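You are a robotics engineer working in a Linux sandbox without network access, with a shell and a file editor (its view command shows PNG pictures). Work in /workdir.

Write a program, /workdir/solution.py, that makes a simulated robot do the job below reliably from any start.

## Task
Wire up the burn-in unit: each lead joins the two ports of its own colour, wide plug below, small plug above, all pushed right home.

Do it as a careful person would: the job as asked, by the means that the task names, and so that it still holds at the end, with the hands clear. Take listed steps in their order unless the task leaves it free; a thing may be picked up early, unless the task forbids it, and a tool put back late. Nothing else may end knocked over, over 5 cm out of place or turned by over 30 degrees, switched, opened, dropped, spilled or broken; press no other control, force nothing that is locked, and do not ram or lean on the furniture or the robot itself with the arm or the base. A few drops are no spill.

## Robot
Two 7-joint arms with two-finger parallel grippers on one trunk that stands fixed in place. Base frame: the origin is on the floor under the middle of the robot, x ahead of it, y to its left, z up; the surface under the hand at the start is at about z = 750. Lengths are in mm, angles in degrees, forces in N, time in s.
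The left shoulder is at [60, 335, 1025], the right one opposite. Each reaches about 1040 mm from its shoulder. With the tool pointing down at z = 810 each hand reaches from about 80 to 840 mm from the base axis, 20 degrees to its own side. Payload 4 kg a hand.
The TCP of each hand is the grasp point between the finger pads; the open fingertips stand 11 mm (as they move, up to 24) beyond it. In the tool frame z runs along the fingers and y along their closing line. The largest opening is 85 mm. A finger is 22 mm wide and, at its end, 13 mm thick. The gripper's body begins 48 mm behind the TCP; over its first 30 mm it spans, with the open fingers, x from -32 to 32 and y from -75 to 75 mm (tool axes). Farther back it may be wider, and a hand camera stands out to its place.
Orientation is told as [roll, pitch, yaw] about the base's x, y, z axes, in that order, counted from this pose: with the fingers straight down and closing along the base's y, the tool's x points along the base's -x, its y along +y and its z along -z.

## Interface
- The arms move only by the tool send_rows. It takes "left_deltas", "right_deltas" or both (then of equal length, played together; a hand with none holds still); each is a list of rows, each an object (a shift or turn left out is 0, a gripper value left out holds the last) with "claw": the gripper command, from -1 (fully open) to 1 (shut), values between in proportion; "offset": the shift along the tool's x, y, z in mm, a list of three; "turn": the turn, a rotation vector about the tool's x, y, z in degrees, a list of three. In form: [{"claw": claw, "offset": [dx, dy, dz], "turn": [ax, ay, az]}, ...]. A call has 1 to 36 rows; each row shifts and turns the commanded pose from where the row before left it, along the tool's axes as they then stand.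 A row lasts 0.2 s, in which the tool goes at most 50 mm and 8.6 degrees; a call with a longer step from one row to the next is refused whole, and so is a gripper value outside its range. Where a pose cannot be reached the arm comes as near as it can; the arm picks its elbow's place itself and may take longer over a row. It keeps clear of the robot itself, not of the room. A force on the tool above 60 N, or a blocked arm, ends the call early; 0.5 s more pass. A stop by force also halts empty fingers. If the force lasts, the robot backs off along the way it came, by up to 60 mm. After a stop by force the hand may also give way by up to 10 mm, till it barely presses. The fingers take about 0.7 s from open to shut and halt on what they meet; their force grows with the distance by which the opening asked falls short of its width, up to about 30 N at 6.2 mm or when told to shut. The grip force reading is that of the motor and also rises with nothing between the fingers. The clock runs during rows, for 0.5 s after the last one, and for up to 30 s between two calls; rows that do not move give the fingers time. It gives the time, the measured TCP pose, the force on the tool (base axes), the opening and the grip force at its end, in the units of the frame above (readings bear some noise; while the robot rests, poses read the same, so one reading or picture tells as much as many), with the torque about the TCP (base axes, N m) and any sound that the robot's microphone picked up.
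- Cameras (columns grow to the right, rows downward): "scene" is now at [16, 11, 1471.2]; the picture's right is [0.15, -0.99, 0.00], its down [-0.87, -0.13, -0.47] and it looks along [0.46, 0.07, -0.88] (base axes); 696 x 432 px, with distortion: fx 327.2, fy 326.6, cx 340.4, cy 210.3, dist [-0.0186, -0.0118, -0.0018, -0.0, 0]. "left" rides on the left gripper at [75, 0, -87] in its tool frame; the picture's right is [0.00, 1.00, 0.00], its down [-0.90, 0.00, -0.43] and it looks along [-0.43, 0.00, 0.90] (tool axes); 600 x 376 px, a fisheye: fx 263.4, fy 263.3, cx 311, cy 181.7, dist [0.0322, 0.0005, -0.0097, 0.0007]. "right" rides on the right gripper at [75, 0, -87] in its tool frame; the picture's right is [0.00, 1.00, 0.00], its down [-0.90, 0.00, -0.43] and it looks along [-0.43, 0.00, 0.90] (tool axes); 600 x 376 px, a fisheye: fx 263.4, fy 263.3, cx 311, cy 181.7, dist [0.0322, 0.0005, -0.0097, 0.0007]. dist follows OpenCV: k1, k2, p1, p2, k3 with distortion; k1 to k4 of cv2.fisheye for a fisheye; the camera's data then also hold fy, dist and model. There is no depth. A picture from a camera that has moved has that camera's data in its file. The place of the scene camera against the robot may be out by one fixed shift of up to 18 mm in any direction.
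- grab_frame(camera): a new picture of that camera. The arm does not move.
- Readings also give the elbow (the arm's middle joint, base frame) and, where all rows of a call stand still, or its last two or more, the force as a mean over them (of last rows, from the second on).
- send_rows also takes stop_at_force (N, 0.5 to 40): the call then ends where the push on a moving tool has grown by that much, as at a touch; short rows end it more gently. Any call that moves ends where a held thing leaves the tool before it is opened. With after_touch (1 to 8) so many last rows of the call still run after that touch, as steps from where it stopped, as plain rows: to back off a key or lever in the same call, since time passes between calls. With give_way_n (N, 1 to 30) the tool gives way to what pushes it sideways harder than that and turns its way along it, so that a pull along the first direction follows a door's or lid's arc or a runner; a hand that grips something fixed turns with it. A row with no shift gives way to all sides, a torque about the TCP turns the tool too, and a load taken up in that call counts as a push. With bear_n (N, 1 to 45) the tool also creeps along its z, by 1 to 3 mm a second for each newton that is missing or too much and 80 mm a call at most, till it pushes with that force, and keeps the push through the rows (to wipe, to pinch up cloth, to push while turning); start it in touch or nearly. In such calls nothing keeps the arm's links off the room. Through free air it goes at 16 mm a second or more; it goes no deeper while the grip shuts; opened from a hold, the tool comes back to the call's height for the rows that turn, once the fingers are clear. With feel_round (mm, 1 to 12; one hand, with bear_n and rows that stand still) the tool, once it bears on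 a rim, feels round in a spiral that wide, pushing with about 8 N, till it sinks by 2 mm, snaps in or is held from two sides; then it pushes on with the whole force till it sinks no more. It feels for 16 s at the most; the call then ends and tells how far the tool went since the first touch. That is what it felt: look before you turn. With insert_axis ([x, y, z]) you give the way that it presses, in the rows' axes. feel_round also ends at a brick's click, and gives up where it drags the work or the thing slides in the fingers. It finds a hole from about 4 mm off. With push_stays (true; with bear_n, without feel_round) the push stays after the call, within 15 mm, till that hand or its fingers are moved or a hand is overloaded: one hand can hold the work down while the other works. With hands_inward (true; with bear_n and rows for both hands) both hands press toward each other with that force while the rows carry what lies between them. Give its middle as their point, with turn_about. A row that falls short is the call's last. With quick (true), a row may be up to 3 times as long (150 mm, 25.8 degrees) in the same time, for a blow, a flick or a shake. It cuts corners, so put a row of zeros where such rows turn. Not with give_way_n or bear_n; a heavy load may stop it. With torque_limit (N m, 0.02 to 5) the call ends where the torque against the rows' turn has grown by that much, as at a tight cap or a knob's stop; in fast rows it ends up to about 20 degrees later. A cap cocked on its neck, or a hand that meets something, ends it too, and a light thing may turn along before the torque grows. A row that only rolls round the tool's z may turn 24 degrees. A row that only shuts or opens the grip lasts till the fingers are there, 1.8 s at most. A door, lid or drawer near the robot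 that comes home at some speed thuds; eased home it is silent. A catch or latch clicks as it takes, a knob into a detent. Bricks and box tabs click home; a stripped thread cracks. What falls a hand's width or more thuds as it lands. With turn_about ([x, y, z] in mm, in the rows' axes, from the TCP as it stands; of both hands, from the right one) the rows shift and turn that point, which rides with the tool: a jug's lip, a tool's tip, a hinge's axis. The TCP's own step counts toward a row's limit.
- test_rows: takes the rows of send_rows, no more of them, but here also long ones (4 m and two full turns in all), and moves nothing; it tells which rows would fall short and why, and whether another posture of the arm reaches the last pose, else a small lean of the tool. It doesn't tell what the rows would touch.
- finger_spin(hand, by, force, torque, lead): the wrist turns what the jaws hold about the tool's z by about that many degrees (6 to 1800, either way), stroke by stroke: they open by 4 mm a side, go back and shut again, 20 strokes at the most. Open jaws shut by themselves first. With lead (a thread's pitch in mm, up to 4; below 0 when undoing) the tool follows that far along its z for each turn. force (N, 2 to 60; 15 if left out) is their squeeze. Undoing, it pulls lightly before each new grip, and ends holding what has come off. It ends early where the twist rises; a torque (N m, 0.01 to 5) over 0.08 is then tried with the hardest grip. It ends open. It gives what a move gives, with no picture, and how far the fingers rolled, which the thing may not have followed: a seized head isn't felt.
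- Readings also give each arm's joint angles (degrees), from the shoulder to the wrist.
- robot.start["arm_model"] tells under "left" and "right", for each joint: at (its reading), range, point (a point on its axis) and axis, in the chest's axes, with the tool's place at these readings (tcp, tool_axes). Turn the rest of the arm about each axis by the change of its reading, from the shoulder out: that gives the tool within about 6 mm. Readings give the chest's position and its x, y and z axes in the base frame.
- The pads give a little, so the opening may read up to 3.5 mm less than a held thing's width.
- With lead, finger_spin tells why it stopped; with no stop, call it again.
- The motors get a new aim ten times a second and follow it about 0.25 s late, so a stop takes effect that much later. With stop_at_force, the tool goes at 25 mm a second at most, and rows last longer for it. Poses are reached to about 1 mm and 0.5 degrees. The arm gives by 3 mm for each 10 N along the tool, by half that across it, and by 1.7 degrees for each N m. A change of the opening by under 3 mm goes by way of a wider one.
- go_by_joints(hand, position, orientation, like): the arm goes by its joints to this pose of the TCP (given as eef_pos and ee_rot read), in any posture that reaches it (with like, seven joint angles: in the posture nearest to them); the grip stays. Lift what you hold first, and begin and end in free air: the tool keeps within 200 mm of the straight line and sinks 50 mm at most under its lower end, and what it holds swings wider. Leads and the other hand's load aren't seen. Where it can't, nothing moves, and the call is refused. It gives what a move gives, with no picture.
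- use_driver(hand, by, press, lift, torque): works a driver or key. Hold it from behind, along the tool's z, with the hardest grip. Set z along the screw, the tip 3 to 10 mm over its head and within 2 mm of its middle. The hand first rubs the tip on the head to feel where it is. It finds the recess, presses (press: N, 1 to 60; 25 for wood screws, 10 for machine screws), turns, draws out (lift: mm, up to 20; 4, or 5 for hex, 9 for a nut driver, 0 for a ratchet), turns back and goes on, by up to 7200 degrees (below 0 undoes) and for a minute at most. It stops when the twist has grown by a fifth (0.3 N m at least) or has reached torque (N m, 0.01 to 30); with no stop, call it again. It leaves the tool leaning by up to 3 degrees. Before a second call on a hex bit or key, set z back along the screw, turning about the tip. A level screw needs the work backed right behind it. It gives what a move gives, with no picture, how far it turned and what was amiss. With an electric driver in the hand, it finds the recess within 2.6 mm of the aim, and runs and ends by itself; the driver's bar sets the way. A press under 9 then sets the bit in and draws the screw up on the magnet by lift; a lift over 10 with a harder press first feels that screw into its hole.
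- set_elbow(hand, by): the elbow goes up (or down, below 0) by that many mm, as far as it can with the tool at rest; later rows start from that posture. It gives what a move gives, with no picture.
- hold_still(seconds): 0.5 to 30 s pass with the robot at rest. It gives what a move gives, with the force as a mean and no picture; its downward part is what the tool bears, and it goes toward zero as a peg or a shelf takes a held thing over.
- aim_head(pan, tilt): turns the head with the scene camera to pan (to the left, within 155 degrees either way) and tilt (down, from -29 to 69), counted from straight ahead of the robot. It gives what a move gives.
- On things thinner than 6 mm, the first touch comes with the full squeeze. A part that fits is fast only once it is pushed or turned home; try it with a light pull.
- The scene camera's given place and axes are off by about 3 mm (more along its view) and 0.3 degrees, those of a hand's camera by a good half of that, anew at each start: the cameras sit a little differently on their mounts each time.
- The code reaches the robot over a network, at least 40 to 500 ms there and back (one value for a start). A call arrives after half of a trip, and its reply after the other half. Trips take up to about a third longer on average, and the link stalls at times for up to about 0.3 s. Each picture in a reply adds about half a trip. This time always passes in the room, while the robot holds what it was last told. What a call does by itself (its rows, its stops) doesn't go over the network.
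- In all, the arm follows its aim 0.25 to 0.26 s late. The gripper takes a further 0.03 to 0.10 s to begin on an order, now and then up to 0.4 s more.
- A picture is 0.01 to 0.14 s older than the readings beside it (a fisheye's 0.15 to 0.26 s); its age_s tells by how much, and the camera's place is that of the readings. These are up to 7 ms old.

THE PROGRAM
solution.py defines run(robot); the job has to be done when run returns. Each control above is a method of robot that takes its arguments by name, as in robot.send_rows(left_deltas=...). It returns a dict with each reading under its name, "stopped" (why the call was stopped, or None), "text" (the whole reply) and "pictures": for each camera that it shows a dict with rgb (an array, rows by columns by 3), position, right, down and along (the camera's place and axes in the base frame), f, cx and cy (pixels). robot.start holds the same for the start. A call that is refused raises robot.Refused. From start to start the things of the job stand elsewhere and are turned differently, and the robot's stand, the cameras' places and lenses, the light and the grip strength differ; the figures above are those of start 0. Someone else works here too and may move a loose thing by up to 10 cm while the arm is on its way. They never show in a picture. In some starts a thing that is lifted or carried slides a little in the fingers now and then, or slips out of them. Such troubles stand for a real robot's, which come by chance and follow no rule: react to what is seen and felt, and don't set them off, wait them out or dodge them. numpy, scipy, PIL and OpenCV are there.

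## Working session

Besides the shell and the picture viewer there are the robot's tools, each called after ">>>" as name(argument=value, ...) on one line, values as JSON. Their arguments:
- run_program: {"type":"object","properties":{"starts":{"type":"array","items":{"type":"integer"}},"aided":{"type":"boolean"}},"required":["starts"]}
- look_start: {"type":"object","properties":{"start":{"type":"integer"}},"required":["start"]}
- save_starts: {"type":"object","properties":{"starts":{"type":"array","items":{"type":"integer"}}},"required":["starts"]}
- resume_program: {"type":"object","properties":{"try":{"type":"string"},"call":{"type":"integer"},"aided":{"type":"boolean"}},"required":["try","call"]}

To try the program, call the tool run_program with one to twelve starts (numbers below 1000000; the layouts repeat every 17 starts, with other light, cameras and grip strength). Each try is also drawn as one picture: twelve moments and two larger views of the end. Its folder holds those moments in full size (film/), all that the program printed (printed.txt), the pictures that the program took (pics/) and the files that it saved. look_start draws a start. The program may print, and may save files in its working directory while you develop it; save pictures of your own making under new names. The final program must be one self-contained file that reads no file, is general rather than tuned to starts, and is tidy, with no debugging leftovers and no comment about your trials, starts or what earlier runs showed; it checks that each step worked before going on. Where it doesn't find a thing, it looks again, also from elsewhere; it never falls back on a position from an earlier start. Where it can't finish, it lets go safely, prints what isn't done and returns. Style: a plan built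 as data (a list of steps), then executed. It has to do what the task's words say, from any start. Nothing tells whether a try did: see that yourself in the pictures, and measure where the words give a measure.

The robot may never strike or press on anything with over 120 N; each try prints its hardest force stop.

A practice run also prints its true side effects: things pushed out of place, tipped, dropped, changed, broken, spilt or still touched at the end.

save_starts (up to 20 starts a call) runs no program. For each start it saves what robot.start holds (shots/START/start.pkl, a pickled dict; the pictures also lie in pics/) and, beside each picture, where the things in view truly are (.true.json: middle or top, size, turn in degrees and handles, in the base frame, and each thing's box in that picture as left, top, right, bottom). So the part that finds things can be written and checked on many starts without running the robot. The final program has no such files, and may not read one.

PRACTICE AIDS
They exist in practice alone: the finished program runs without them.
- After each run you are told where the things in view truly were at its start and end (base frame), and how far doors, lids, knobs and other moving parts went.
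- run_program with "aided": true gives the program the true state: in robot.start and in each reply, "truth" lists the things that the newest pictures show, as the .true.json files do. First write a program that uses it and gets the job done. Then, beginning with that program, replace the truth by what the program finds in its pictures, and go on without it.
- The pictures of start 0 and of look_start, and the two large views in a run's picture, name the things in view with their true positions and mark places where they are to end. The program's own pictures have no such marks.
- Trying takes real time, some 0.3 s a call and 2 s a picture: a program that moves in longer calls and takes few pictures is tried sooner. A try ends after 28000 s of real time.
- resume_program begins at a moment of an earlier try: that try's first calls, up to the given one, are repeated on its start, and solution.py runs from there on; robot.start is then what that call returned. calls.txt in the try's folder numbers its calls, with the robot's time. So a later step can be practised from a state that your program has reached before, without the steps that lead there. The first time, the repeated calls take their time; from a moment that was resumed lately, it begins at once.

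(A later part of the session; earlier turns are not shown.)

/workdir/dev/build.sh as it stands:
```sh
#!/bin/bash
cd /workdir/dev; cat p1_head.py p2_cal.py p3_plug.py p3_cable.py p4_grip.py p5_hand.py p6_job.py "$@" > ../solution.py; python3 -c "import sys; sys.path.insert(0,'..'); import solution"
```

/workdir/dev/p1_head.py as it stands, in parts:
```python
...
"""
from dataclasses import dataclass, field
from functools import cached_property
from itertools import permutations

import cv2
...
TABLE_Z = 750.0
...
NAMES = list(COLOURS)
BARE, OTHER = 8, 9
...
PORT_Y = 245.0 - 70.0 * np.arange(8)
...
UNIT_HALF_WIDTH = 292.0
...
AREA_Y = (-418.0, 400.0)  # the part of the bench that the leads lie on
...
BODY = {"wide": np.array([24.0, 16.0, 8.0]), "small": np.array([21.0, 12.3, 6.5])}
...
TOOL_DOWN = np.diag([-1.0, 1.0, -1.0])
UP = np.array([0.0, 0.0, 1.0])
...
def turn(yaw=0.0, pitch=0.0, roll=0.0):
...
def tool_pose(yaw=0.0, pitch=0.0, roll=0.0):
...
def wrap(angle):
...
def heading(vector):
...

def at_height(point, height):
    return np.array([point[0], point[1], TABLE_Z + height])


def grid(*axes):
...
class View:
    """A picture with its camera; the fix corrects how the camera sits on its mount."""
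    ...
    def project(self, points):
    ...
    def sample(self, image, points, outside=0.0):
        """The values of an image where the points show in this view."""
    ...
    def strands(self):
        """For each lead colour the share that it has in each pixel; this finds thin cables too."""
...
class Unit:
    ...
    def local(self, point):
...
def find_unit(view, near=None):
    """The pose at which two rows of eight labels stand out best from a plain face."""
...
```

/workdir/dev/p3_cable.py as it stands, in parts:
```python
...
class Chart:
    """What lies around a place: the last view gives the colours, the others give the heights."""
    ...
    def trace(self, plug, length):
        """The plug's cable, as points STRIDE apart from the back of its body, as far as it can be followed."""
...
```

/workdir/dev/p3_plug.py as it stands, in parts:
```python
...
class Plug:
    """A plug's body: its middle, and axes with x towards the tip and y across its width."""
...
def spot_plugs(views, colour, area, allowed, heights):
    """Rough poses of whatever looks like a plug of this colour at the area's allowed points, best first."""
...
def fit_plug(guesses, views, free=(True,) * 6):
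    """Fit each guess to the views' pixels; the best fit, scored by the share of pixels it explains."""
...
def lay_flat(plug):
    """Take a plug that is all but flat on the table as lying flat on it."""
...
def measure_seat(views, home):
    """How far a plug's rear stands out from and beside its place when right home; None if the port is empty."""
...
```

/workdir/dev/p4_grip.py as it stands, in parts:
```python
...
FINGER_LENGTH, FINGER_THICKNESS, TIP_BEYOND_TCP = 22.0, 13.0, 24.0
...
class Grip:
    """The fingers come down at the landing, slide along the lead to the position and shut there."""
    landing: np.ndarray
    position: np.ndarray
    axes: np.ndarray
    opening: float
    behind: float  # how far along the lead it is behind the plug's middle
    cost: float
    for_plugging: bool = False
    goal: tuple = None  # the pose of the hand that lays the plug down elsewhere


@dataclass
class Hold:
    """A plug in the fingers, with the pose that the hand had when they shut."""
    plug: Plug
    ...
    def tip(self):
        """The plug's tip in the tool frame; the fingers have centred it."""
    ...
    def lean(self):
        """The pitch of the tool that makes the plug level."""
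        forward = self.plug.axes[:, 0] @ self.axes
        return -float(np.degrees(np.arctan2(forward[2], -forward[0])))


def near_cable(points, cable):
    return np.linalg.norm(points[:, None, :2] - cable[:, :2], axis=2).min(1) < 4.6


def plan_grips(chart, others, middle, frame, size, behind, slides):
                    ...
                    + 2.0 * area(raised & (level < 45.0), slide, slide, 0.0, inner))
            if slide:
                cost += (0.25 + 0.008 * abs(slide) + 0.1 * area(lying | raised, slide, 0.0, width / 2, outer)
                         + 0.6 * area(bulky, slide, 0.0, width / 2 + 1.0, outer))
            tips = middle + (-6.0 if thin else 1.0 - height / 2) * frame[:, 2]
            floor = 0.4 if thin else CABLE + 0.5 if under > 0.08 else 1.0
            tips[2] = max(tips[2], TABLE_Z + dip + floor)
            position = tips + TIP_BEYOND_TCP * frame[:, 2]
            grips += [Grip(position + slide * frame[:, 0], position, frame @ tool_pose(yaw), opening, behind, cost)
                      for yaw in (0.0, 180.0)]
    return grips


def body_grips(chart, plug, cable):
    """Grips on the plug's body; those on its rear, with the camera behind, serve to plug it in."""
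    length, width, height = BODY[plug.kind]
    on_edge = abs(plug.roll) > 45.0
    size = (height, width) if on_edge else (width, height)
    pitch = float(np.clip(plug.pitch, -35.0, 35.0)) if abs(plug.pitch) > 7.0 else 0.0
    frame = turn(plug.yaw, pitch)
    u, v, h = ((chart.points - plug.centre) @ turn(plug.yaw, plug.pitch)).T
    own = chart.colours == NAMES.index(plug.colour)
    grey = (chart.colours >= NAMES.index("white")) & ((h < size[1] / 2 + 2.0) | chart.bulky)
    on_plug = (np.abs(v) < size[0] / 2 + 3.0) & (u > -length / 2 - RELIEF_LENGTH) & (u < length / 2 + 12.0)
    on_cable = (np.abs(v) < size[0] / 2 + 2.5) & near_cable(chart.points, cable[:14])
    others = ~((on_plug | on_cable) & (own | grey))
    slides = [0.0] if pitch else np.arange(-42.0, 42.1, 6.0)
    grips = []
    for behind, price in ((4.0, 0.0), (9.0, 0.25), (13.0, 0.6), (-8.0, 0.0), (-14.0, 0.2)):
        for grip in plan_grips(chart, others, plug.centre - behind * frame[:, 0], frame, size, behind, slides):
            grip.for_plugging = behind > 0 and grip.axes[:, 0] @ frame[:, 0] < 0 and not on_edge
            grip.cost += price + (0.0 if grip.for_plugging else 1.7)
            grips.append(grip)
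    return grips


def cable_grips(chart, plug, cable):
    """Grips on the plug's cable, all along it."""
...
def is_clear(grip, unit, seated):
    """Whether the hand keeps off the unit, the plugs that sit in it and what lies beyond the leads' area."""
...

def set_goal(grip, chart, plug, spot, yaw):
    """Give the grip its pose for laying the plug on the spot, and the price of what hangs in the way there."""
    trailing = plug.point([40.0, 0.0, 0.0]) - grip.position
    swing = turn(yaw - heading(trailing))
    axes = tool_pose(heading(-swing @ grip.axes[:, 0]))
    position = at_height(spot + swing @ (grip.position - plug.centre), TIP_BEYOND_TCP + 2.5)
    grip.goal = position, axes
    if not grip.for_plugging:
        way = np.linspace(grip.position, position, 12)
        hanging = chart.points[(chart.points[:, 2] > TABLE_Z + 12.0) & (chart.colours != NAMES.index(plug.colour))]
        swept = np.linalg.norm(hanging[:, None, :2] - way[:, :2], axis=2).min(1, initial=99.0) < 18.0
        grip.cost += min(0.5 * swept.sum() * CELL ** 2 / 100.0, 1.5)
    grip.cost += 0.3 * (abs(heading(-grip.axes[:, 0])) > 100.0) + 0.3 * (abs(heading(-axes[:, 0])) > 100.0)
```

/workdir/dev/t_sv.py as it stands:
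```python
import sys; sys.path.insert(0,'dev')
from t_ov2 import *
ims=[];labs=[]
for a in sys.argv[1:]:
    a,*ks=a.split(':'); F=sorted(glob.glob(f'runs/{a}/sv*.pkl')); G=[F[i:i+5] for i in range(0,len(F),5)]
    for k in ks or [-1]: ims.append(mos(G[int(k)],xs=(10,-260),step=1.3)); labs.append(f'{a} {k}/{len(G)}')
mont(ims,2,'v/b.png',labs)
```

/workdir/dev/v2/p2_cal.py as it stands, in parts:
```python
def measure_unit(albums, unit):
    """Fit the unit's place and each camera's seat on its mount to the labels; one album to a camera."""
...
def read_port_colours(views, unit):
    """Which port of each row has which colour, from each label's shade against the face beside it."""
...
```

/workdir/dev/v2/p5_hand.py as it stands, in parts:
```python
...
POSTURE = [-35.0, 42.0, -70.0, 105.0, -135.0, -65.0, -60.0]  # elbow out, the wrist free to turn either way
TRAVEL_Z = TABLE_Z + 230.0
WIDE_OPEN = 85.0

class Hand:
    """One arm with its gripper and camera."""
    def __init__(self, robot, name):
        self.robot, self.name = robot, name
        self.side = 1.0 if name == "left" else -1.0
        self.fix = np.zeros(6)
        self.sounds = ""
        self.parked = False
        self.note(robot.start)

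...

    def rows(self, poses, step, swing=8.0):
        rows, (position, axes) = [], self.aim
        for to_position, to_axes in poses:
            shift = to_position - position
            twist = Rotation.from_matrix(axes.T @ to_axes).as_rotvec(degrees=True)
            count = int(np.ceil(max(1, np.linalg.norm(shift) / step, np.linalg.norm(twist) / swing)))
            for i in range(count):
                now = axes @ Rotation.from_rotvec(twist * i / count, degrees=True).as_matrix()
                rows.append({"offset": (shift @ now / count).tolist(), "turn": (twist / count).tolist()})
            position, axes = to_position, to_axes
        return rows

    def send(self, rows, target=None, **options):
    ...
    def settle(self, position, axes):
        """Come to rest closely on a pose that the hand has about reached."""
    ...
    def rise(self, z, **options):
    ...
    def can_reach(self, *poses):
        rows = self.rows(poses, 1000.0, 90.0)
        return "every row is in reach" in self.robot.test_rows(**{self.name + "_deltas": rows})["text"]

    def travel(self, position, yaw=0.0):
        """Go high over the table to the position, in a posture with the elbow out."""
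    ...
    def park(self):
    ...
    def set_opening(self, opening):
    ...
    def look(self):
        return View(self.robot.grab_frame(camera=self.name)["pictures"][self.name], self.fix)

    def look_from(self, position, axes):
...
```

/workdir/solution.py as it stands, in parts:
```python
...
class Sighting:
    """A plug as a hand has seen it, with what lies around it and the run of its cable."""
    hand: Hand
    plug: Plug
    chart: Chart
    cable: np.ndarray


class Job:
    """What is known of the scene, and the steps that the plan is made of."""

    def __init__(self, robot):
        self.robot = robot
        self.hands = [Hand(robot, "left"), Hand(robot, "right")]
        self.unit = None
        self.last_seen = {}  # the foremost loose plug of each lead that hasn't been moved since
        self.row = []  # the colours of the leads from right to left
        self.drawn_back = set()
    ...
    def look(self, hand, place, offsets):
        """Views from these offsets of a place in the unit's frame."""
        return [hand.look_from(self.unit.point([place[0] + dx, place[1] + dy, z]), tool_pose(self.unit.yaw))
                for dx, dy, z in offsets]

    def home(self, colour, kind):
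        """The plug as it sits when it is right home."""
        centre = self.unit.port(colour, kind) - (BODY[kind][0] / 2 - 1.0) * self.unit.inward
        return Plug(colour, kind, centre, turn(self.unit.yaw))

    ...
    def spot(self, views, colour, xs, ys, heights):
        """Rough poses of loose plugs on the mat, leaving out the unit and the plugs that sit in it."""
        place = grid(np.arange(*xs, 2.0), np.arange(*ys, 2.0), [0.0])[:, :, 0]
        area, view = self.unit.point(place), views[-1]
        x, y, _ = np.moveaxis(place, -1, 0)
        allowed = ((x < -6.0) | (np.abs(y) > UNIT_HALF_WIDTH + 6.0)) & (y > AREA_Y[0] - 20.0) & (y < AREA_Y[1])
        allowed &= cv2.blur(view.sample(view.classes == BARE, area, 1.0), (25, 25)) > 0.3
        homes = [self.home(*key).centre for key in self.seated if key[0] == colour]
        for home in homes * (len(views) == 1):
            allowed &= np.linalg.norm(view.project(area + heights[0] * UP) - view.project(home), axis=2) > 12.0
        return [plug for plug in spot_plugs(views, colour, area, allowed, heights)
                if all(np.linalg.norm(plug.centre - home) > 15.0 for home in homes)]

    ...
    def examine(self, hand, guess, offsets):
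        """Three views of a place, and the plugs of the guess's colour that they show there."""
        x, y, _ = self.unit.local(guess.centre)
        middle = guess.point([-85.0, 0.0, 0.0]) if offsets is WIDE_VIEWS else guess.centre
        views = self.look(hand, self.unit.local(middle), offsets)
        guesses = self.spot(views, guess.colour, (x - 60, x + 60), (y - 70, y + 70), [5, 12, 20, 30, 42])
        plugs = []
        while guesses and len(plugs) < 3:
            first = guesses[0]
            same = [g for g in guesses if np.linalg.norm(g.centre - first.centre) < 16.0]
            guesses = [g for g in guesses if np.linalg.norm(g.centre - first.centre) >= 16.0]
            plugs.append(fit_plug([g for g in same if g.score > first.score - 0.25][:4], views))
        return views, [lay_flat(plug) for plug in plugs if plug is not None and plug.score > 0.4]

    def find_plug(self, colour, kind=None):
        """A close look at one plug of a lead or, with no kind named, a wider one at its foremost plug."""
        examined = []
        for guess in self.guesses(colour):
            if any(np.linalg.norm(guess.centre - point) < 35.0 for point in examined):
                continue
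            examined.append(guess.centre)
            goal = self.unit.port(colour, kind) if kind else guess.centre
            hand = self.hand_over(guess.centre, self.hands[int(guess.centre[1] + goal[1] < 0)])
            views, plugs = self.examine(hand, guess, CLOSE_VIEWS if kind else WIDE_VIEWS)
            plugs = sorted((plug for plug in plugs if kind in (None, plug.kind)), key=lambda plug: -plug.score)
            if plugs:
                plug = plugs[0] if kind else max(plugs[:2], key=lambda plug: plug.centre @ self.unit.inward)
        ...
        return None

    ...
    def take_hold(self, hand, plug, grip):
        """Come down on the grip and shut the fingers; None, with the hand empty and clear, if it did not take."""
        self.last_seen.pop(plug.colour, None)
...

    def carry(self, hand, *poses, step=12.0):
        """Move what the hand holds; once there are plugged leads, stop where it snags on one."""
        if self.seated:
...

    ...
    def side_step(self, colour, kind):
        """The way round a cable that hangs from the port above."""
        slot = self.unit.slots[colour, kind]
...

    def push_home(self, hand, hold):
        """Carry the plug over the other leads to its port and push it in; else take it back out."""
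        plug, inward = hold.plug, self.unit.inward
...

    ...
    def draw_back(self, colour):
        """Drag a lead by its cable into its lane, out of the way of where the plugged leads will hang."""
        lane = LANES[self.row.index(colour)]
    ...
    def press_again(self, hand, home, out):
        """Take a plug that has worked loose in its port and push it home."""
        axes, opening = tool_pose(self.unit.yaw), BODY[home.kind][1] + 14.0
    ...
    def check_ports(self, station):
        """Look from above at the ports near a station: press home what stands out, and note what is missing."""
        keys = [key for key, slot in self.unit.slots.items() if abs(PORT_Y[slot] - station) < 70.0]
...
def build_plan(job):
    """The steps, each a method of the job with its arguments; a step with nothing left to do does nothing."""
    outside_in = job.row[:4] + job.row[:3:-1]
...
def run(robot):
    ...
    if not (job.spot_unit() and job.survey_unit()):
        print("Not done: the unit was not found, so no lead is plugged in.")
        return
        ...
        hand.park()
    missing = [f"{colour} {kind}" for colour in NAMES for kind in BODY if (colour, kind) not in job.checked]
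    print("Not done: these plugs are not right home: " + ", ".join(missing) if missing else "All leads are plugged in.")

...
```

```bash
cd /workdir/dev; mkdir -p v3; cp p*.py v3/; python3 - <<'EOF'
import re
# ---- hands
s=open('p5_hand.py').read()
s=s.replace('''TRAVEL_Z = TABLE_Z + 230.0
''','''SHOULDER = np.array([60.0, 335.0, 1025.0])
WRIST_BEHIND_TCP = 310.0
SPAN = (242.0, 722.0)  # how near to its shoulder a wrist gets, and how far from it
TRAVEL_Z = TABLE_Z + 230.0
''')
s=s.replace('''        self.fix = np.zeros(6)
''','''        self.shoulder = SHOULDER * [1.0, self.side, 1.0]
        self.fix = np.zeros(6)
''')
s=s.replace('''        rows, (position, axes) = [], self.aim
        for to_position, to_axes in poses:
            shift = to_position - position
            twist = Rotation.from_matrix(axes.T @ to_axes).as_rotvec(degrees=True)
''','''        """The rows that lead through the poses; the wrist never turns past pointing backward."""
        rows, (position, axes) = [], self.aim
        for to_position, to_axes in poses:
            shift = to_position - position
            twist = Rotation.from_matrix(axes.T @ to_axes).as_rotvec(degrees=True)
            if abs(self.yaw_of(to_axes) - self.yaw_of(axes)) > 180.0:
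                twist *= 1.0 - 360.0 / np.linalg.norm(twist)
''')
s=s.replace('''    def rows(self, poses''','''    def yaw_of(self, axes):
        """The tool's yaw, counted within the range that this wrist turns through."""
        return wrap(tool_yaw(axes) + 30.0 * self.side) - 30.0 * self.side

    def spans(self, position, axes=TOOL_DOWN):
        """Whether the pose, or each of many positions, is at a distance that the arm can take up."""
        distance = np.linalg.norm(position - WRIST_BEHIND_TCP * axes[:, 2] - self.shoulder, axis=-1)
        return (distance > SPAN[0]) & (distance < SPAN[1])

    def eased(self, position, axes):
        """The pose, leaning to or from the shoulder just enough for the arm to span it."""
        hinge = turn(heading(position - self.shoulder))[:, 1]
        for lean in (0.0, 8.0, -8.0, 16.0, -16.0, 24.0, -24.0, 32.0, -32.0):
            leaning = Rotation.from_rotvec(lean * hinge, degrees=True).as_matrix() @ axes
            if self.spans(position, leaning):
                return position, leaning
        return position, axes

    def rows(self, poses''')
s=s.replace('''        rows = self.rows(poses, 1000.0, 90.0)
        return''','''        if not all(self.spans(*pose) for pose in poses):
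            return False
        rows = self.rows(poses, 1000.0, 90.0)
        return''')
open('p5_hand.py','w').write(s)
s=open('p1_head.py').read()
s=s.replace('''def at_height(point''','''def tool_yaw(axes):
    return heading(-axes[:, 0])


def at_height(point''')
open('p1_head.py','w').write(s)
EOF
cat > p3_floor.py <<'EOF'


# ---------------------------------------------------------------- free room

@dataclass
class Lay:
    """Where the far plug of a lead is to rest, and the heading along which the lead runs from there."""
    spot: np.ndarray
    heading: float
    cost: float

    def point(self, along, height):
        return at_height(self.spot + along * turn(self.heading)[:, 0], height)


class Floor:
    """What covers the bench, cell by cell in the unit's frame."""
    STEP = 2.0
    CORNER = np.array([-330.0, AREA_Y[0]])

    def __init__(self, views, unit):
        self.unit = unit
        self.cells = grid(np.arange(self.CORNER[0], 120.0, self.STEP), np.arange(*AREA_Y, self.STEP), [2.0])[:, :, 0]
        points = unit.point(self.cells)
        self.bare = np.zeros(points.shape[:2], bool)
        self.leads = np.zeros((len(NAMES), *points.shape[:2]), bool)
        nearest = np.full(points.shape[:2], np.inf)
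        for view in views:
            distance = np.linalg.norm(points - view.centre, axis=2)
            better = (distance < nearest) & (view.sample(view.open_sight, points) > 0.9)
            nearest[better] = distance[better]
            self.bare[better] = view.sample(view.classes == BARE, points[better]) > 0.5
            for index, name in enumerate(NAMES):
                shown = (view.classes == index) | (view.strands[index] > (0.7 if name == "black" else 0.3))
                self.leads[index, better] = view.sample(shown, points[better]) > 0.5
        self.mat = cv2.morphologyEx(self.bare.astype(np.uint8), cv2.MORPH_CLOSE, np.ones((21, 21)), borderValue=0) > 0
        self.mat &= (self.cells[..., 0] < -5.0) | (np.abs(self.cells[..., 1]) > UNIT_HALF_WIDTH + 15.0)
        self.leads &= self.mat

    def room(self, colour, points):
        """How far each point of the unit's frame is from the mat's edge and from all but the lead of this colour."""
        own = cv2.dilate(self.leads[NAMES.index(colour)].astype(np.uint8), np.ones((9, 9))) > 0
        taken = (~self.bare | self.leads.any(0)) & ~own
        _, labels, stats, _ = cv2.connectedComponentsWithStats(taken.astype(np.uint8))
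        free = self.mat & ~(taken & (stats[labels, cv2.CC_STAT_AREA] > 8))
        distances = self.STEP * cv2.distanceTransform(np.pad(free, 1).astype(np.uint8), cv2.DIST_L2, 3)
        return map_coordinates(distances, np.moveaxis((points - self.CORNER) / self.STEP + 1.0, -1, 0), order=1)

    def lays(self, colour, anchor=None):
        """All ways to lay a lead out, as spots, headings and costs: up to a plug in the anchor port, or all flat."""
        spots = grid(np.arange(-255.0, -55.0, 15.0), np.arange(-375.0, 360.0, 15.0), np.arange(-110.0, 111.0, 10.0))
        spots, headings = spots.reshape(-1, 3)[:, :2], spots.reshape(-1, 3)[:, 2]
        ways = np.stack([np.cos(np.radians(headings)), np.sin(np.radians(headings))], 1)
        along = np.array([-70.0, -40.0, -10.0, 20.0, 55.0, 100.0, 150.0, 200.0, 260.0, 320.0, 370.0])
        wanted = np.array([30.0, 35.0, 50.0, 45.0, 30.0, 20.0, 15.0, 15.0, 15.0, 25.0, 35.0])
        prices = np.array([0.4, 0.7, 1.5, 1.0, 0.4, 0.2, 0.1, 0.1, 0.1, 0.3, 0.8])
        points = spots[:, None] + along[:, None] * ways[:, None]
        lacking = (1.0 - self.room(colour, points) / wanted).clip(0) * prices
        last = points[:, -1 if anchor is None else -2]
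        fits = (last[:, 0] < -30.0) & (last[:, 1] > AREA_Y[0] + 40.0) & (last[:, 1] < AREA_Y[1] - 30.0)
        if anchor is None:
            costs = lacking.sum(1)
        else:
            onward = self.unit.local(anchor)[:2] - spots
            distances = np.linalg.norm(onward, axis=1)
            bends = np.degrees(np.arccos(((onward * ways).sum(1) / distances).clip(-1, 1)))
            costs = lacking[:, :-3].sum(1) + ((distances - 290.0) / 130.0) ** 2 + (bends / 110.0) ** 2
            fits &= distances < 310.0
        return (self.unit.point(np.pad(spots, ((0, 0), (0, 1))))[fits], headings[fits] + self.unit.yaw, costs[fits])
EOF
python3 - <<'EOF'
s=open('/workdir/dev/p4_grip.py').read()
s=s.replace('''    behind: float  # how far along the lead it is behind the plug's middle
    cost: float
    for_plugging: bool = False
    goal: tuple = None  # the pose of the hand that lays the plug down elsewhere
''','''    behind: float  # how far along the lead it is behind the plug's middle
    forward: float  # the heading of what it holds, towards that plug's tip
    cost: float
    for_plugging: bool = False

    def facing(self, forward):
        """The upright tool that gives what it holds this heading."""
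        return tool_pose(tool_yaw(self.axes) + forward - self.forward)
''')
s=s.replace('''            grips += [Grip(position + slide * frame[:, 0], position, frame @ tool_pose(yaw), opening, behind, cost)
                      for yaw in (0.0, 180.0)]''','''            grips += [Grip(position + slide * frame[:, 0], position, frame @ tool_pose(yaw), opening, behind,
                           heading(frame[:, 0]), cost) for yaw in (0.0, 180.0)]''')
s=s.replace('''            grip.cost += price + (0.0 if grip.for_plugging else 1.7)
''','''            grip.cost += price
''')
i=s.index('def set_goal')
s=s[:i].rstrip()+'\n'
open('/workdir/dev/p4_grip.py','w').write(s)
EOF
cat > p6_job.py <<'EOF'


# ---------------------------------------------------------------- the job

ATTEMPTS, SHIFTS, DRAGS, ROUNDS = 10, 3, 3, 3
LOOK_HEIGHT, CARRY_HEIGHT, HANG_HEIGHT = 135.0, 120.0, 410.0
CLOSE_VIEWS = ((45.0, 38.0, LOOK_HEIGHT), (45.0, -38.0, LOOK_HEIGHT), (-15.0, 0.0, LOOK_HEIGHT))
WIDE_VIEWS = ((80.0, 38.0, 185.0), (80.0, -38.0, 185.0), (20.0, 0.0, 185.0))
LOOPS_X, WAITING_X = -140.0, -168.0  # how far out the plugged leads hang, and where the others wait
LANES = np.linspace(-305.0, 325.0, 8)
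STATIONS = (-335.0, -205.0, -75.0, 55.0, 185.0, 315.0)
CHECK_STATIONS = (-210.0, -70.0, 70.0, 210.0)
SKIM = 12.0  # fingers raised by this much clear what lies on the table
TOUCH, SNAG, PULL, PUSH = 6.0, 5.0, 25.0, 22.0


def other_kind(kind):
    return next(other for other in BODY if other != kind)


@dataclass
class Sighting:
    """A plug as a hand has seen it, with what lies around it and the run of its cable."""
    plug: Plug
    chart: Chart
    cable: np.ndarray

    def grips(self):
        return body_grips(self.chart, self.plug, self.cable) + cable_grips(self.chart, self.plug, self.cable)


@dataclass
class Move:
    """A hand, its grip on a lead, and the poses that it then takes the lead through."""
    cost: float
    hand: Hand
    grip: Grip
    route: list
    spot: np.ndarray = None  # where this leaves a plug lying


class Job:
    """What is known of the scene, and the steps that the plan is made of."""

    def __init__(self, robot):
        self.robot = robot
        self.hands = [Hand(robot, "left"), Hand(robot, "right")]
        self.unit = None
        self.views = {}  # the view from each station, as long as nothing has been moved
        self.whereabouts = {}  # about where along the unit each lead's loose plugs lie
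        self.row = []  # the colours of the leads from right to left
        self.drags = Counter()
        self.tried = {colour: [] for colour in NAMES}  # where a lead has been gripped and laid
        self.seated = set()
        self.checked = set()

    def hand_over(self, point, hand=None):
        """Bring a hand high over the point, and the other away: the one on that side, unless another is named."""
        hand = hand or self.hands[int(point[1] < 0)]
        for other in self.hands:
            if other is not hand:
                other.park()
        if hand.parked or np.linalg.norm((hand.position - point)[:2]) > 330.0 or abs(tool_yaw(hand.axes)) > 60.0:
            hand.travel(at_height(point, 230.0), self.unit.yaw)
        return hand

    def look(self, hand, place, offsets):
        """Views from these offsets of a place in the unit's frame."""
        return [hand.look_from(self.unit.point([place[0] + dx, place[1] + dy, z]), tool_pose(self.unit.yaw))
                for dx, dy, z in offsets]

    def home(self, colour, kind):
        """The plug as it sits when it is right home."""
        centre = self.unit.port(colour, kind) - (BODY[kind][0] / 2 - 1.0) * self.unit.inward
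        return Plug(colour, kind, centre, turn(self.unit.yaw))

    def loose(self, colour):
        return [kind for kind in BODY if (colour, kind) not in self.seated]

    # -- getting to know the scene

    def spot_unit(self):
        for hand in self.hands:
            hand.park()
        for pan, tilt in ((0, 58), (0, 48), (15, 55), (-15, 55)):
            self.robot.aim_head(pan=pan, tilt=tilt)
            self.robot.hold_still(seconds=0.5)
            self.unit = find_unit(View(self.robot.grab_frame(camera="scene")["pictures"]["scene"]))
            if self.unit is not None:
                return True
        return False

    def survey_unit(self):
        stations = [(-10, 160, 185, 0, -25), (-20, 190, 170, 50, -20), (-20, 110, 170, -50, -20),
                    (-45, 90, 105, 0, -25), (-45, 210, 105, 0, -25), (-70, 140, 110, 0, 0)]
        albums = [[], []]
        for back in (0.0, 25.0, -15.0):
            for hand, album in zip(self.hands, albums):
                self.hand_over(self.unit.point([-90.0, 170.0 * hand.side, 0.0]), hand)
                album[:0] = [hand.look_from(self.unit.point([x - back, y * hand.side, z]),
                                            tool_pose(self.unit.yaw + yaw * hand.side, pitch)).picture
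                             for x, y, z, yaw, pitch in stations]
            rough = [find_unit(View(album[0]), self.unit) or self.unit for album in albums]
            fit = measure_unit(albums, Unit(np.mean([u.origin for u in rough], 0), np.mean([u.yaw for u in rough])))
            if fit is not None:
                self.unit, (self.hands[0].fix, self.hands[1].fix) = fit
                self.unit.slots = read_port_colours([View(picture, hand.fix) for hand, album in zip(self.hands, albums)
                                                     for picture in album], self.unit)
                return True
        return False

    def view_from(self, station):
        if station not in self.views:
            hand = self.hand_over(self.unit.point([-135.0, station, 0.0]))
            self.views[station], = self.look(hand, (-135.0, station), [(0.0, 0.0, 225.0)])
        return self.views[station]

    def survey(self):
        """The views from all stations along the bench."""
        return [self.view_from(station) for station in (STATIONS if self.hands[0].parked else STATIONS[::-1])]

    def survey_leads(self):
        """Note where the leads lie, and in which order."""
        self.survey()
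        tails = {}
        for colour in NAMES:
            plugs = [plug for station in STATIONS for plug in self.plugs_at(station, colour, 80.0)]
            plug = max(plugs, key=lambda plug: plug.score, default=self.home(colour, "wide"))
            self.whereabouts[colour] = self.unit.local(plug.centre)[1]
            tails[colour] = self.unit.local(plug.point([-70.0, 0.0, 0.0]))[1]
        self.row = sorted(NAMES, key=tails.get)

    def order_leads(self):
        """From right to left, but such that few wide plugs have to go in under a cable from the port above."""
        slots, order = self.unit.slots, []
        while len(order) < len(NAMES):
            waiting = [colour for colour in NAMES if colour not in order]
            above = [colour for colour in waiting if order and slots[colour, "small"] == slots[order[-1], "wide"]]
            order.append(max(above or waiting, key=lambda colour: slots[colour, "wide"]))
        return order

    # -- finding a plug

    def spot(self, views, colour, xs, ys, heights):
        """Rough poses of loose plugs on the mat, leaving out the unit and the plugs that sit in it."""
        place = grid(np.arange(*xs, 2.0), np.arange(*ys, 2.0), [0.0])[:, :, 0]
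        area, view = self.unit.point(place), views[-1]
        x, y, _ = np.moveaxis(place, -1, 0)
        allowed = ((x < -6.0) | (np.abs(y) > UNIT_HALF_WIDTH + 6.0)) & (y > AREA_Y[0] - 20.0) & (y < AREA_Y[1])
        allowed &= cv2.blur(view.sample(view.classes == BARE, area, 1.0), (25, 25)) > 0.3
        homes = [self.home(*key).centre for key in self.seated if key[0] == colour]
        for home in homes * (len(views) == 1):
            allowed &= np.linalg.norm(view.project(area + heights[0] * UP) - view.project(home), axis=2) > 12.0
        return [plug for plug in spot_plugs(views, colour, area, allowed, heights)
                if all(np.linalg.norm(plug.centre - home) > 15.0 for home in homes)]

    def plugs_at(self, station, colour, reach=130.0):
        """What looks like a plug of the colour from a station, best first."""
        return self.spot([self.view_from(station)], colour, (-300, 100), (station - reach, station + reach), [5])

    def guesses(self, colour, kind=None):
        """Where a loose plug of the colour may lie: the likely ones from station to station, then the others."""
        doubtful = []
        for station in sorted(STATIONS, key=lambda y: abs(y - self.whereabouts[colour])):
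            plugs = self.plugs_at(station, colour)
            likely = [plug for plug in plugs if plug.score > max(0.45, 0.7 * plugs[0].score)]
            doubtful += plugs
            yield from sorted(likely, key=lambda plug: plug.kind != kind if kind else -plug.centre @ self.unit.inward)
        yield from sorted(doubtful, key=lambda plug: -plug.score)[:8]

    def examine(self, hand, guess, offsets):
        """Three views of a place, and the plugs of the guess's colour that they show there."""
        x, y, _ = self.unit.local(guess.centre)
        middle = guess.point([-85.0, 0.0, 0.0]) if offsets is WIDE_VIEWS else guess.centre
        views = self.look(hand, self.unit.local(middle), offsets)
        guesses = self.spot(views, guess.colour, (x - 60, x + 60), (y - 70, y + 70), [5, 12, 20, 30, 42])
        plugs = []
        while guesses and len(plugs) < 3:
            first = guesses[0]
            same = [g for g in guesses if np.linalg.norm(g.centre - first.centre) < 16.0]
            guesses = [g for g in guesses if np.linalg.norm(g.centre - first.centre) >= 16.0]
            plugs.append(fit_plug([g for g in same if g.score > first.score - 0.25][:4], views))
        return views, [lay_flat(plug) for plug in plugs if plug is not None and plug.score > 0.4]

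    def find_plug(self, colour, kind=None):
        """A close look at one plug of a lead or, with no kind named, a wider one at its foremost plug."""
        examined = []
        for guess in self.guesses(colour, kind):
            if any(np.linalg.norm(guess.centre - point) < 35.0 for point in examined):
                continue
            examined.append(guess.centre)
            goal = self.unit.port(colour, kind) if kind else guess.centre
            hands = sorted(self.hands, key=lambda hand: (not hand.spans(guess.centre + LOOK_HEIGHT * UP),
                                                         -hand.side * (guess.centre[1] + goal[1])))
            views, plugs = self.examine(self.hand_over(guess.centre, hands[0]), guess, CLOSE_VIEWS if kind else WIDE_VIEWS)
            plugs = sorted((plug for plug in plugs if kind in (None, plug.kind)), key=lambda plug: -plug.score)
            if plugs:
                plug = plugs[0] if kind else max(plugs[:2], key=lambda plug: plug.centre @ self.unit.inward)
                self.whereabouts[colour] = self.unit.local(plug.centre)[1]
                chart = Chart(views, self.unit, plug.point([-40.0, 0.0, 0.0]), 150.0)
                return Sighting(plug, chart, chart.trace(plug, 70.0 if kind else 160.0))
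        return None

    # -- planning a move

    def repeats(self, colour, point, within):
        return sum(np.linalg.norm((point - earlier)[:2]) < within for earlier in self.tried[colour])

    def usable(self, colour, grips):
        """Of the grips that keep clear of the unit, the cheapest for each place on the lead and turn of the hand."""
        for grip in grips:
            grip.cost += 0.5 * self.repeats(colour, grip.landing, 6.0) + 0.3 * (abs(tool_yaw(grip.axes)) > 100.0)
        ways = {}
        for grip in sorted(grips, key=lambda grip: grip.cost):
            way = grip.behind, tuple(np.round(grip.axes[:, 0], 1))
            if way not in ways and is_clear(grip, self.unit, self.seated):
                ways[way] = grip
        return list(ways.values())

    def best_lays(self, floor, hand, colour, far_kind, anchor, hanging):
        """A few good ways for the hand to lay a lead out, so that its far plug can be plugged in from there."""
        spots, headings, costs = floor.lays(colour, anchor)
        port = self.unit.port(colour, far_kind) - 16.0 * self.unit.inward
        heights = np.array([TIP_BEYOND_TCP, CARRY_HEIGHT + TIP_BEYOND_TCP])
        onward = [other.spans(spots + heights[0] * UP) & other.spans(spots + heights[1] * UP)
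                  & other.spans(at_height(port, heights[1])) for other in self.hands]
        costs = costs + 1.5 * ~np.any(onward, 0) + 0.3 * ~hand.spans(spots + (HANG_HEIGHT if hanging else heights[0]) * UP)
        lays = []
        for i in np.argsort(costs):
            lay = Lay(spots[i], headings[i], costs[i] + 0.4 * self.repeats(colour, spots[i], 50.0))
            if (all(np.linalg.norm(lay.spot - other.spot) > 60.0 for other in lays)
                    and hand.spans(*hand.eased(lay.point(-25.0, HANG_HEIGHT if hanging else heights[0]), TOOL_DOWN))):
                lays.append(lay)
            if len(lays) == 4:
                break
        return lays

    def plugging_route(self, plug, grip):
        """The poses over and at the port, to see whether a hand gets there."""
        port = self.home(plug.colour, plug.kind).centre + 21.0 * UP
        return [(at_height(port, CARRY_HEIGHT + 21.0), tool_pose(self.unit.yaw)), (port, tool_pose(self.unit.yaw))]

    def drag_moves(self, sighting, spot):
        """Ways to drag a lead over the table by its cable till the plug lies on the spot, pointing at the unit."""
        plug, moves = sighting.plug, []
        for grip in self.usable(plug.colour, sighting.grips()):
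            swing = self.unit.yaw - heading(plug.point([40.0, 0.0, 0.0]) - grip.position)
            height = max(grip.position[2] - TABLE_Z, TIP_BEYOND_TCP + 2.5 + SKIM)
            goal = at_height(spot + turn(swing) @ (grip.position - plug.centre), height), grip.facing(grip.forward + swing)
            cost = grip.cost + abs(grip.behind - 140.0) / 70.0 + 0.3 * (abs(tool_yaw(goal[1])) > 100.0)
            moves += [Move(cost, hand, grip, [(at_height(grip.position, height), grip.axes), hand.eased(*goal)], spot)
                      for hand in self.hands]
        return moves

    def lifting_moves(self, plug, grips):
        """Ways to lift a loose lead clear of the others and lay it out, to plug its wide plug in or to put it down."""
        floor, moves = Floor(self.survey(), self.unit), []
        for hand, plugging in product(self.hands, (True, False)):
            anchor = self.unit.port(plug.colour, "wide") - 30.0 * self.unit.inward if plugging else None
            lays = self.best_lays(floor, hand, plug.colour, "small" if plugging else "wide", anchor, True)
            for grip, lay in product(grips, lays):
                if plugging == grip.for_plugging:
                    axes = grip.facing(lay.heading)
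                    route = [(at_height(grip.position, HANG_HEIGHT), grip.facing(grip.forward)),
                             (lay.point(-25.0, HANG_HEIGHT), axes), (lay.point(310.0, CARRY_HEIGHT + 21.0), axes)]
                    route += [] if plugging else [(lay.point(370.0, TIP_BEYOND_TCP + 2.5 + SKIM), axes)]
                    cost = grip.cost + 0.7 * lay.cost + (0.0 if plugging else 1.7 + max(grip.behind, 0.0) / 150.0)
                    moves.append(Move(cost, hand, grip, [hand.eased(*pose) for pose in route], lay.spot))
        return moves

    def shifting_moves(self, plug, grips):
        """Ways to draw the loose plug of a half plugged lead out to a free spot, with its cable straight."""
        floor, moves = Floor(self.survey(), self.unit), []
        anchor = self.unit.port(plug.colour, other_kind(plug.kind)) - 30.0 * self.unit.inward
        for hand in self.hands:
            for grip, lay in product(grips, self.best_lays(floor, hand, plug.colour, plug.kind, anchor, False)):
                axes = grip.facing(lay.heading + 180.0)
                route = [(at_height(grip.position, CARRY_HEIGHT), grip.axes), (lay.point(grip.behind, CARRY_HEIGHT), axes),
                         (lay.point(grip.behind, TIP_BEYOND_TCP + 2.5 + SKIM), axes)]
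                cost = grip.cost + 0.5 * lay.cost + max(grip.behind, 0.0) / 100.0
                moves.append(Move(cost, hand, grip, [hand.eased(*pose) for pose in route], lay.spot))
        return moves

    def choose(self, plug, moves, most=np.inf):
        """The cheapest move that its hand can make."""
        for move in sorted(moves, key=lambda move: move.cost + 0.1 * move.hand.parked):
            grip = move.grip
            poses = [(at_height(grip.landing, LOOK_HEIGHT), grip.axes), (grip.position, grip.axes), *move.route]
            if move.cost < most and move.hand.can_reach(*poses, *self.plugging_route(plug, grip) * grip.for_plugging):
                return move
        return None

    # -- handling a lead

    def take_hold(self, plug, move):
        """Come down on the grip and shut the fingers; None, with the hand empty and clear, if it did not take."""
        hand, grip = move.hand, move.grip
        self.tried[plug.colour].append(grip.landing)
        self.views.clear()
        self.checked.clear()
        hover = grip.landing + SKIM * UP
        self.hand_over(hover, hand)
        hand.move((at_height(hover, max(LOOK_HEIGHT, hover[2] - TABLE_Z + 40.0)), grip.axes), opening=grip.opening, rest=2)
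        if self.seated:
            hand.move((hover, grip.axes), step=5.0, stop_at_force=TOUCH)
        else:
            hand.move((hover + 10.0 * UP, grip.axes), step=20.0)
        if not hand.stopped:
            hand.settle(hover, grip.axes)
            hand.move((grip.landing, grip.axes), step=3.0, stop_at_force=TOUCH)
        if np.linalg.norm(hand.position - grip.landing) < 3.5:
            hand.move((grip.position, grip.axes), step=4.0, stop_at_force=SNAG)
        if np.linalg.norm(hand.position - grip.position) < 3.5:
            hand.set_opening(0.0)
            if 0.5 < hand.width < BODY[plug.kind][1] + 5.0:
                return Hold(plug, grip, hand.position, hand.axes)
        self.let_go(hand, grip.opening)
        return None

    def carry(self, hand, *poses):
        """Move what the hand holds; once there are plugged leads, stop where it snags on one."""
        if self.seated:
            return hand.move(*poses, step=5.0, stop_at_force=SNAG)
        return hand.move(*poses, step=12.0)

    def let_go(self, hand, opening):
        hand.set_opening(opening)
        hand.shift(-25.0 * hand.axes[:, 2], step=12.0)
        hand.rise(TABLE_Z + LOOK_HEIGHT, step=20.0)

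    def put_down(self, hand, hold):
        """Lower what the hand holds till it is on the table or on something, and let go."""
        lean = np.linalg.norm(hand.aim[1][:2, 2])
        if hand.width > 0.4:
            hand.move((at_height(hand.aim[0], TIP_BEYOND_TCP + 2.5 + 16.0 * lean), hand.aim[1]), step=4.0, stop_at_force=TOUCH)
        self.let_go(hand, hold.grip.opening)

    def put_back(self, hand, hold):
        """Take what the hand still holds back to where it lay."""
        if hand.width > 0.4:
            self.carry(hand, (at_height(hold.position, min(hand.position[2] - TABLE_Z, CARRY_HEIGHT)), hold.axes))
        self.put_down(hand, hold)

    def side_step(self, colour, kind):
        """The way round a cable that hangs from the port above."""
        slot = self.unit.slots[colour, kind]
        taken = [self.unit.slots[key] for key in self.seated if key[1] == "small"]
        if kind == "small" or slot not in taken:
            return np.zeros(3)
        side = max((1, -1), key=lambda side: (slot - side not in taken, side * PORT_Y[slot]))
        return 35.0 * side * turn(self.unit.yaw)[:, 1]

    def push_home(self, hand, hold):
        """Carry the plug over the other leads to its port and push it in; else take it back out."""
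        plug, inward = hold.plug, self.unit.inward
        axes = tool_pose(self.unit.yaw, hold.lean)
        mouth = self.unit.port(plug.colour, plug.kind) - axes @ hold.tip
        entry = mouth - 14.0 * inward + self.side_step(plug.colour, plug.kind)
        height = CARRY_HEIGHT + hold.tip[2]
        if not (hold.firm(hand.width) and self.carry(hand, (at_height(entry, height), axes))):
            return False
        hand.sounds = ""
        if hold.firm(hand.width) and self.carry(hand, (entry, axes), (mouth - 6.0 * inward, axes)):
            hand.settle(mouth - 6.0 * inward, axes)
            if hold.firm(hand.width):
                hand.move((mouth + 34.0 * inward, axes), step=2.0, stop_at_force=PUSH)
            if "snap" not in hand.sounds and hold.firm(hand.width):
                hand.send([{}, {}], bear_n=PUSH, feel_round=5.0, insert_axis=(inward @ hand.axes).tolist())
            if "snap" in hand.sounds:
                return True
            hand.shift(-20.0 * inward, step=5.0)
        self.carry(hand, (at_height(hand.position, height), axes))
        return False

    def make(self, plug, move):
        """Grip the lead, follow the route, and at its end push the plug home or put the lead down."""
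        hand, grip = move.hand, move.grip
        hold = self.take_hold(plug, move)
        if hold is None:
            return
        drawn = hand.position - 10.0 * turn(grip.forward)[:, 0] + 4.0 * UP, hand.axes
        if not self.carry(hand, drawn, *move.route):
            return self.put_back(hand, hold)
        if move.spot is not None:
            self.tried[plug.colour].append(move.spot)
            self.whereabouts[plug.colour] = self.unit.local(move.spot)[1]
        if not grip.for_plugging:
            self.put_down(hand, hold)
        elif self.push_home(hand, hold):
            self.let_go(hand, BODY[plug.kind][1] + 10.0)
            self.seated.add((plug.colour, plug.kind))
        else:
            self.put_back(hand, hold)

    def plug_first(self, colour):
        """Lift a loose lead clear of the others and plug its wide plug in, or at least lay it out afresh."""
        self.survey()
        choices = []
        for kind in BODY:
            sighting = self.find_plug(colour, kind)
            if sighting is not None:
                grips = self.usable(colour, sighting.grips())
                for grip in grips:
                    grip.for_plugging &= kind == "wide"
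                move = self.choose(sighting.plug, self.lifting_moves(sighting.plug, grips))
                choices += [(sighting.plug, move)] * (move is not None)
            if choices and choices[0][1].cost < 2.0:
                break
        if choices:
            self.make(*min(choices, key=lambda choice: choice[1].cost))
        return bool(choices)

    def plug_second(self, colour, kind):
        """Plug in the other end of a half plugged lead, or at least draw it out to a better place."""
        sighting = self.find_plug(colour, kind)
        if sighting is None:
            return False
        plug, grips = sighting.plug, self.usable(colour, sighting.grips())
        move = self.choose(plug, [Move(grip.cost, hand, grip, [(at_height(grip.position, CARRY_HEIGHT + 21.0), grip.axes)])
                                  for grip in grips if grip.for_plugging for hand in self.hands], 1.7)
        if move is None:
            move = self.choose(plug, self.shifting_moves(plug, [replace(grip, for_plugging=False) for grip in grips]))
        if move is not None:
            self.make(plug, move)
        return move is not None

    def grip_seated(self, hand, home, out):
        """Take hold of a plug that sits in its port, standing out by so much."""
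        axes, opening = tool_pose(self.unit.yaw), BODY[home.kind][1] + 14.0
        position = home.point([-8.0 - out, 0.0, 0.0]) + (TIP_BEYOND_TCP - 4.0) * UP
        hand.move((at_height(position, 165.0), axes), opening=opening, rest=2)
        if hand.move((position + SKIM * UP, axes), step=5.0, stop_at_force=TOUCH):
            hand.settle(position + SKIM * UP, axes)
            if hand.move((position, axes), step=3.0, stop_at_force=TOUCH):
                hand.set_opening(0.0)
                return Hold(home, Grip(position, position, axes, opening, 8.0, self.unit.yaw, 0.0), position, axes)
        self.let_go(hand, opening)
        return None

    def unplug(self, colour, kind):
        """Pull out the one plug of a lead that is in, to draw the other from where it lies, and lay the lead out."""
        home, axes = self.home(colour, kind), tool_pose(self.unit.yaw)
        out = home.point([-40.0, 0.0, 0.0]) + (TIP_BEYOND_TCP - 4.0) * UP
        move = self.choose(home, self.lifting_moves(home, [Grip(out, out, axes, 0.0, 8.0, self.unit.yaw, 0.0)]))
        hold = move and self.grip_seated(self.hand_over(out, move.hand), home, 0.0)
        if hold:
            self.views.clear()
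            self.checked.clear()
            self.seated.discard((colour, kind))
            move.hand.move((out, axes), step=3.0, stop_at_force=PULL)
            hold.position = out - 30.0 * self.unit.inward
            (self.put_down if self.carry(move.hand, *move.route) else self.put_back)(move.hand, hold)
            self.whereabouts[colour] = self.unit.local(move.hand.position)[1]

    # -- the steps of the plan

    def draw_back(self, colour):
        """Drag a lead by its cable into its lane, out of the way of where the plugged leads will hang."""
        if len(self.loose(colour)) < 2 or self.drags[colour] >= DRAGS:
            return
        lane, guess = LANES[self.row.index(colour)], next(self.guesses(colour), None)
        if guess is None:
            return
        x, y, _ = self.unit.local(guess.centre)
        if x < LOOPS_X and (self.drags[colour] or self.seated or abs(y - lane) < 35.0):
            return
        self.drags[colour] += 1
        sighting = self.find_plug(colour)
        if sighting is not None:
            spot = self.unit.point([WAITING_X, lane + (20.0 if sighting.plug.kind == "wide" else -20.0), 0.0])
            moves = self.drag_moves(sighting, spot)
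            for move in moves:
                move.grip.for_plugging = False
            move = self.choose(sighting.plug, moves)
            if move is not None:
                self.make(sighting.plug, move)

    def connect(self, colour):
        """Plug both ends of a lead in; where the second end will not come right, begin anew."""
        shifts = 0
        for _ in range(ATTEMPTS):
            loose = self.loose(colour)
            if not loose:
                return
            if len(loose) == 2:
                shifts = 0
                if not self.plug_first(colour):
                    return
            elif shifts <= SHIFTS and self.plug_second(colour, loose[0]):
                shifts += 1
            else:
                self.unplug(colour, other_kind(loose[0]))

    def press_again(self, hand, home, out):
        """Take a plug that has worked loose in its port and push it home."""
        hold = self.grip_seated(hand, home, out)
        if hold:
            hand.shift((out + 12.0) * self.unit.inward, step=2.0, stop_at_force=PUSH)
            self.let_go(hand, hold.grip.opening)
        hand.rise(TABLE_Z + 165.0, step=20.0)

    def check_ports(self, station):
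        """Look from above at the ports near a station: press home what stands out, and note what is missing."""
        keys = [key for key, slot in self.unit.slots.items() if abs(PORT_Y[slot] - station) < 70.0]
        if self.checked.issuperset(self.seated.intersection(keys)):
            return
        hand = self.hand_over(self.unit.point([-60.0, station, 0.0]))
        for last in (False, False, True):
            hand.rise(TABLE_Z + 160.0)
            views = self.look(hand, (65.0, station), [(0.0, -35.0, 160.0), (0.0, 35.0, 160.0)])
            seats = {key: measure_seat(views, self.home(*key)) for key in keys}
            seats = {key: seat for key, seat in seats.items() if seat is not None and seat[0] < 7.0}
            self.seated = self.seated.difference(keys).union(seats)
            loose = [key for key, (out, aside) in seats.items() if out > 1.4 or abs(aside) > 2.0]
            self.checked.update(set(seats).difference(loose))
            if last or not loose:
                return
            for key in loose:
                self.press_again(hand, self.home(*key), max(seats[key][0], 0.0))


def build_plan(job):
    """The steps, each a method of the job with its arguments; a step with nothing left to do does nothing."""
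    outside_in = job.row[:4] + job.row[:3:-1]
    order = job.order_leads()
    plan = [(job.draw_back, colour) for colour in outside_in]
    for i, colour in enumerate(order):
        plan += [(job.survey,)] + [(job.draw_back, later) for later in order[i + 1:]] + [(job.connect, colour)]
    checking = [(job.check_ports, station) for station in CHECK_STATIONS]
    return plan + checking + (ROUNDS - 1) * ([(job.connect, colour) for colour in order] + checking)


def run(robot):
    job = Job(robot)
    if not (job.spot_unit() and job.survey_unit()):
        print("Not done: the unit was not found, so no lead is plugged in.")
        return
    job.survey_leads()
    for action, *arguments in build_plan(job):
        action(*arguments)
    for hand in job.hands:
        hand.park()
    missing = [f"{colour} {kind}" for colour in NAMES for kind in BODY if (colour, kind) not in job.checked]
    print("Not done: these plugs are not right home: " + ", ".join(missing) if missing else "All leads are plugged in.")
EOF
python3 - <<'EOF'
s=open('/workdir/dev/p1_head.py').read()
s=s.replace('''from dataclasses import dataclass, field
from functools import cached_property
from itertools import permutations
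''','''from collections import Counter
from dataclasses import dataclass, field, replace
from functools import cached_property
from itertools import product
''')
open('/workdir/dev/p1_head.py','w').write(s)
s=open('/workdir/dev/p4_grip.py').read()
s=s.replace('''        return -float(np.degrees(np.arctan2(forward[2], -forward[0])))
''','''        return -float(np.degrees(np.arctan2(forward[2], -forward[0])))

    def firm(self, opening):
        """Whether fingers at this opening hold the plug across its width."""
        return abs(opening - BODY[self.plug.kind][1]) < 1.2
''')
open('/workdir/dev/p4_grip.py','w').write(s)
EOF
sed -i 's/p3_cable.py p4_grip.py/p3_cable.py p3_floor.py p4_grip.py/' build.sh; ./build.sh && echo ok; cat t_sv.py; cat base.py | head -30; cat mont.py
```

```text
ok
import sys; sys.path.insert(0,'dev')
from t_ov2 import *
ims=[];labs=[]
for a in sys.argv[1:]:
    a,*ks=a.split(':'); F=sorted(glob.glob(f'runs/{a}/sv*.pkl')); G=[F[i:i+5] for i in range(0,len(F),5)]
    for k in ks or [-1]: ims.append(mos(G[int(k)],xs=(10,-260),step=1.3)); labs.append(f'{a} {k}/{len(G)}')
mont(ims,2,'v/b.png',labs)
import numpy as np, cv2, pickle, json
from scipy.spatial.transform import Rotation as Rot

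DOWN = np.diag([-1.0, 1.0, -1.0])

def rot_of(rpy):
    return Rot.from_euler("xyz", rpy, degrees=True).as_matrix() @ DOWN

def rpy_of(R):
    return Rot.from_matrix(R @ DOWN).as_euler("xyz", degrees=True)

def project(pic, P):
    P = np.atleast_2d(P) - pic["position"]
    x, y, z = P @ pic["right"], P @ pic["down"], P @ pic["along"]
    d = pic["dist"]
    if pic["model"] == "fisheye":
        r = np.hypot(x, y); t = np.arctan2(r, z)
        s = t * (1 + d[0]*t**2 + d[1]*t**4 + d[2]*t**6 + d[3]*t**8) / np.maximum(r, 1e-9)
        a, b = x*s, y*s
    else:
        x, y = x/z, y/z; r2 = x*x+y*y
        k = 1 + d[0]*r2 + d[1]*r2**2 + d[4]*r2**3
        a = x*k + 2*d[2]*x*y + d[3]*(r2+2*x*x); b = y*k + d[2]*(r2+2*y*y) + 2*d[3]*x*y
    return np.stack([pic["f"]*a + pic["cx"], pic["fy"]*b + pic["cy"]], -1)

def rays(pic, uv):
    uv = np.asarray(uv, float).reshape(-1, 1, 2)
    K = np.array([[pic["f"], 0, pic["cx"]], [0, pic["fy"], pic["cy"]], [0, 0, 1]])
    d = np.asarray(pic["dist"], float)
    n = (cv2.fisheye.undistortPoints(uv, K, d) if pic["model"] == "fisheye" else cv2.undistortPoints(uv, K, d)).reshape(-1, 2)
import cv2,numpy as np
def mont(ims,cols,path,labels=None):
    h=max(i.shape[0] for i in ims); w=max(i.shape[1] for i in ims)
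    out=np.zeros((h*((len(ims)+cols-1)//cols),w*cols,3),np.uint8)
    for k,i in enumerate(ims):
        i=np.ascontiguousarray(i).copy()
        if i.ndim==2: i=cv2.cvtColor(i,cv2.COLOR_GRAY2RGB)
        if labels: cv2.putText(i,str(labels[k]),(3,14),0,0.45,(0,0,0),3); cv2.putText(i,str(labels[k]),(3,14),0,0.45,(255,255,0),1)
        out[k//cols*h:k//cols*h+i.shape[0],k%cols*w:k%cols*w+i.shape[1]]=i
    cv2.imwrite(path,out[...,::-1])
```

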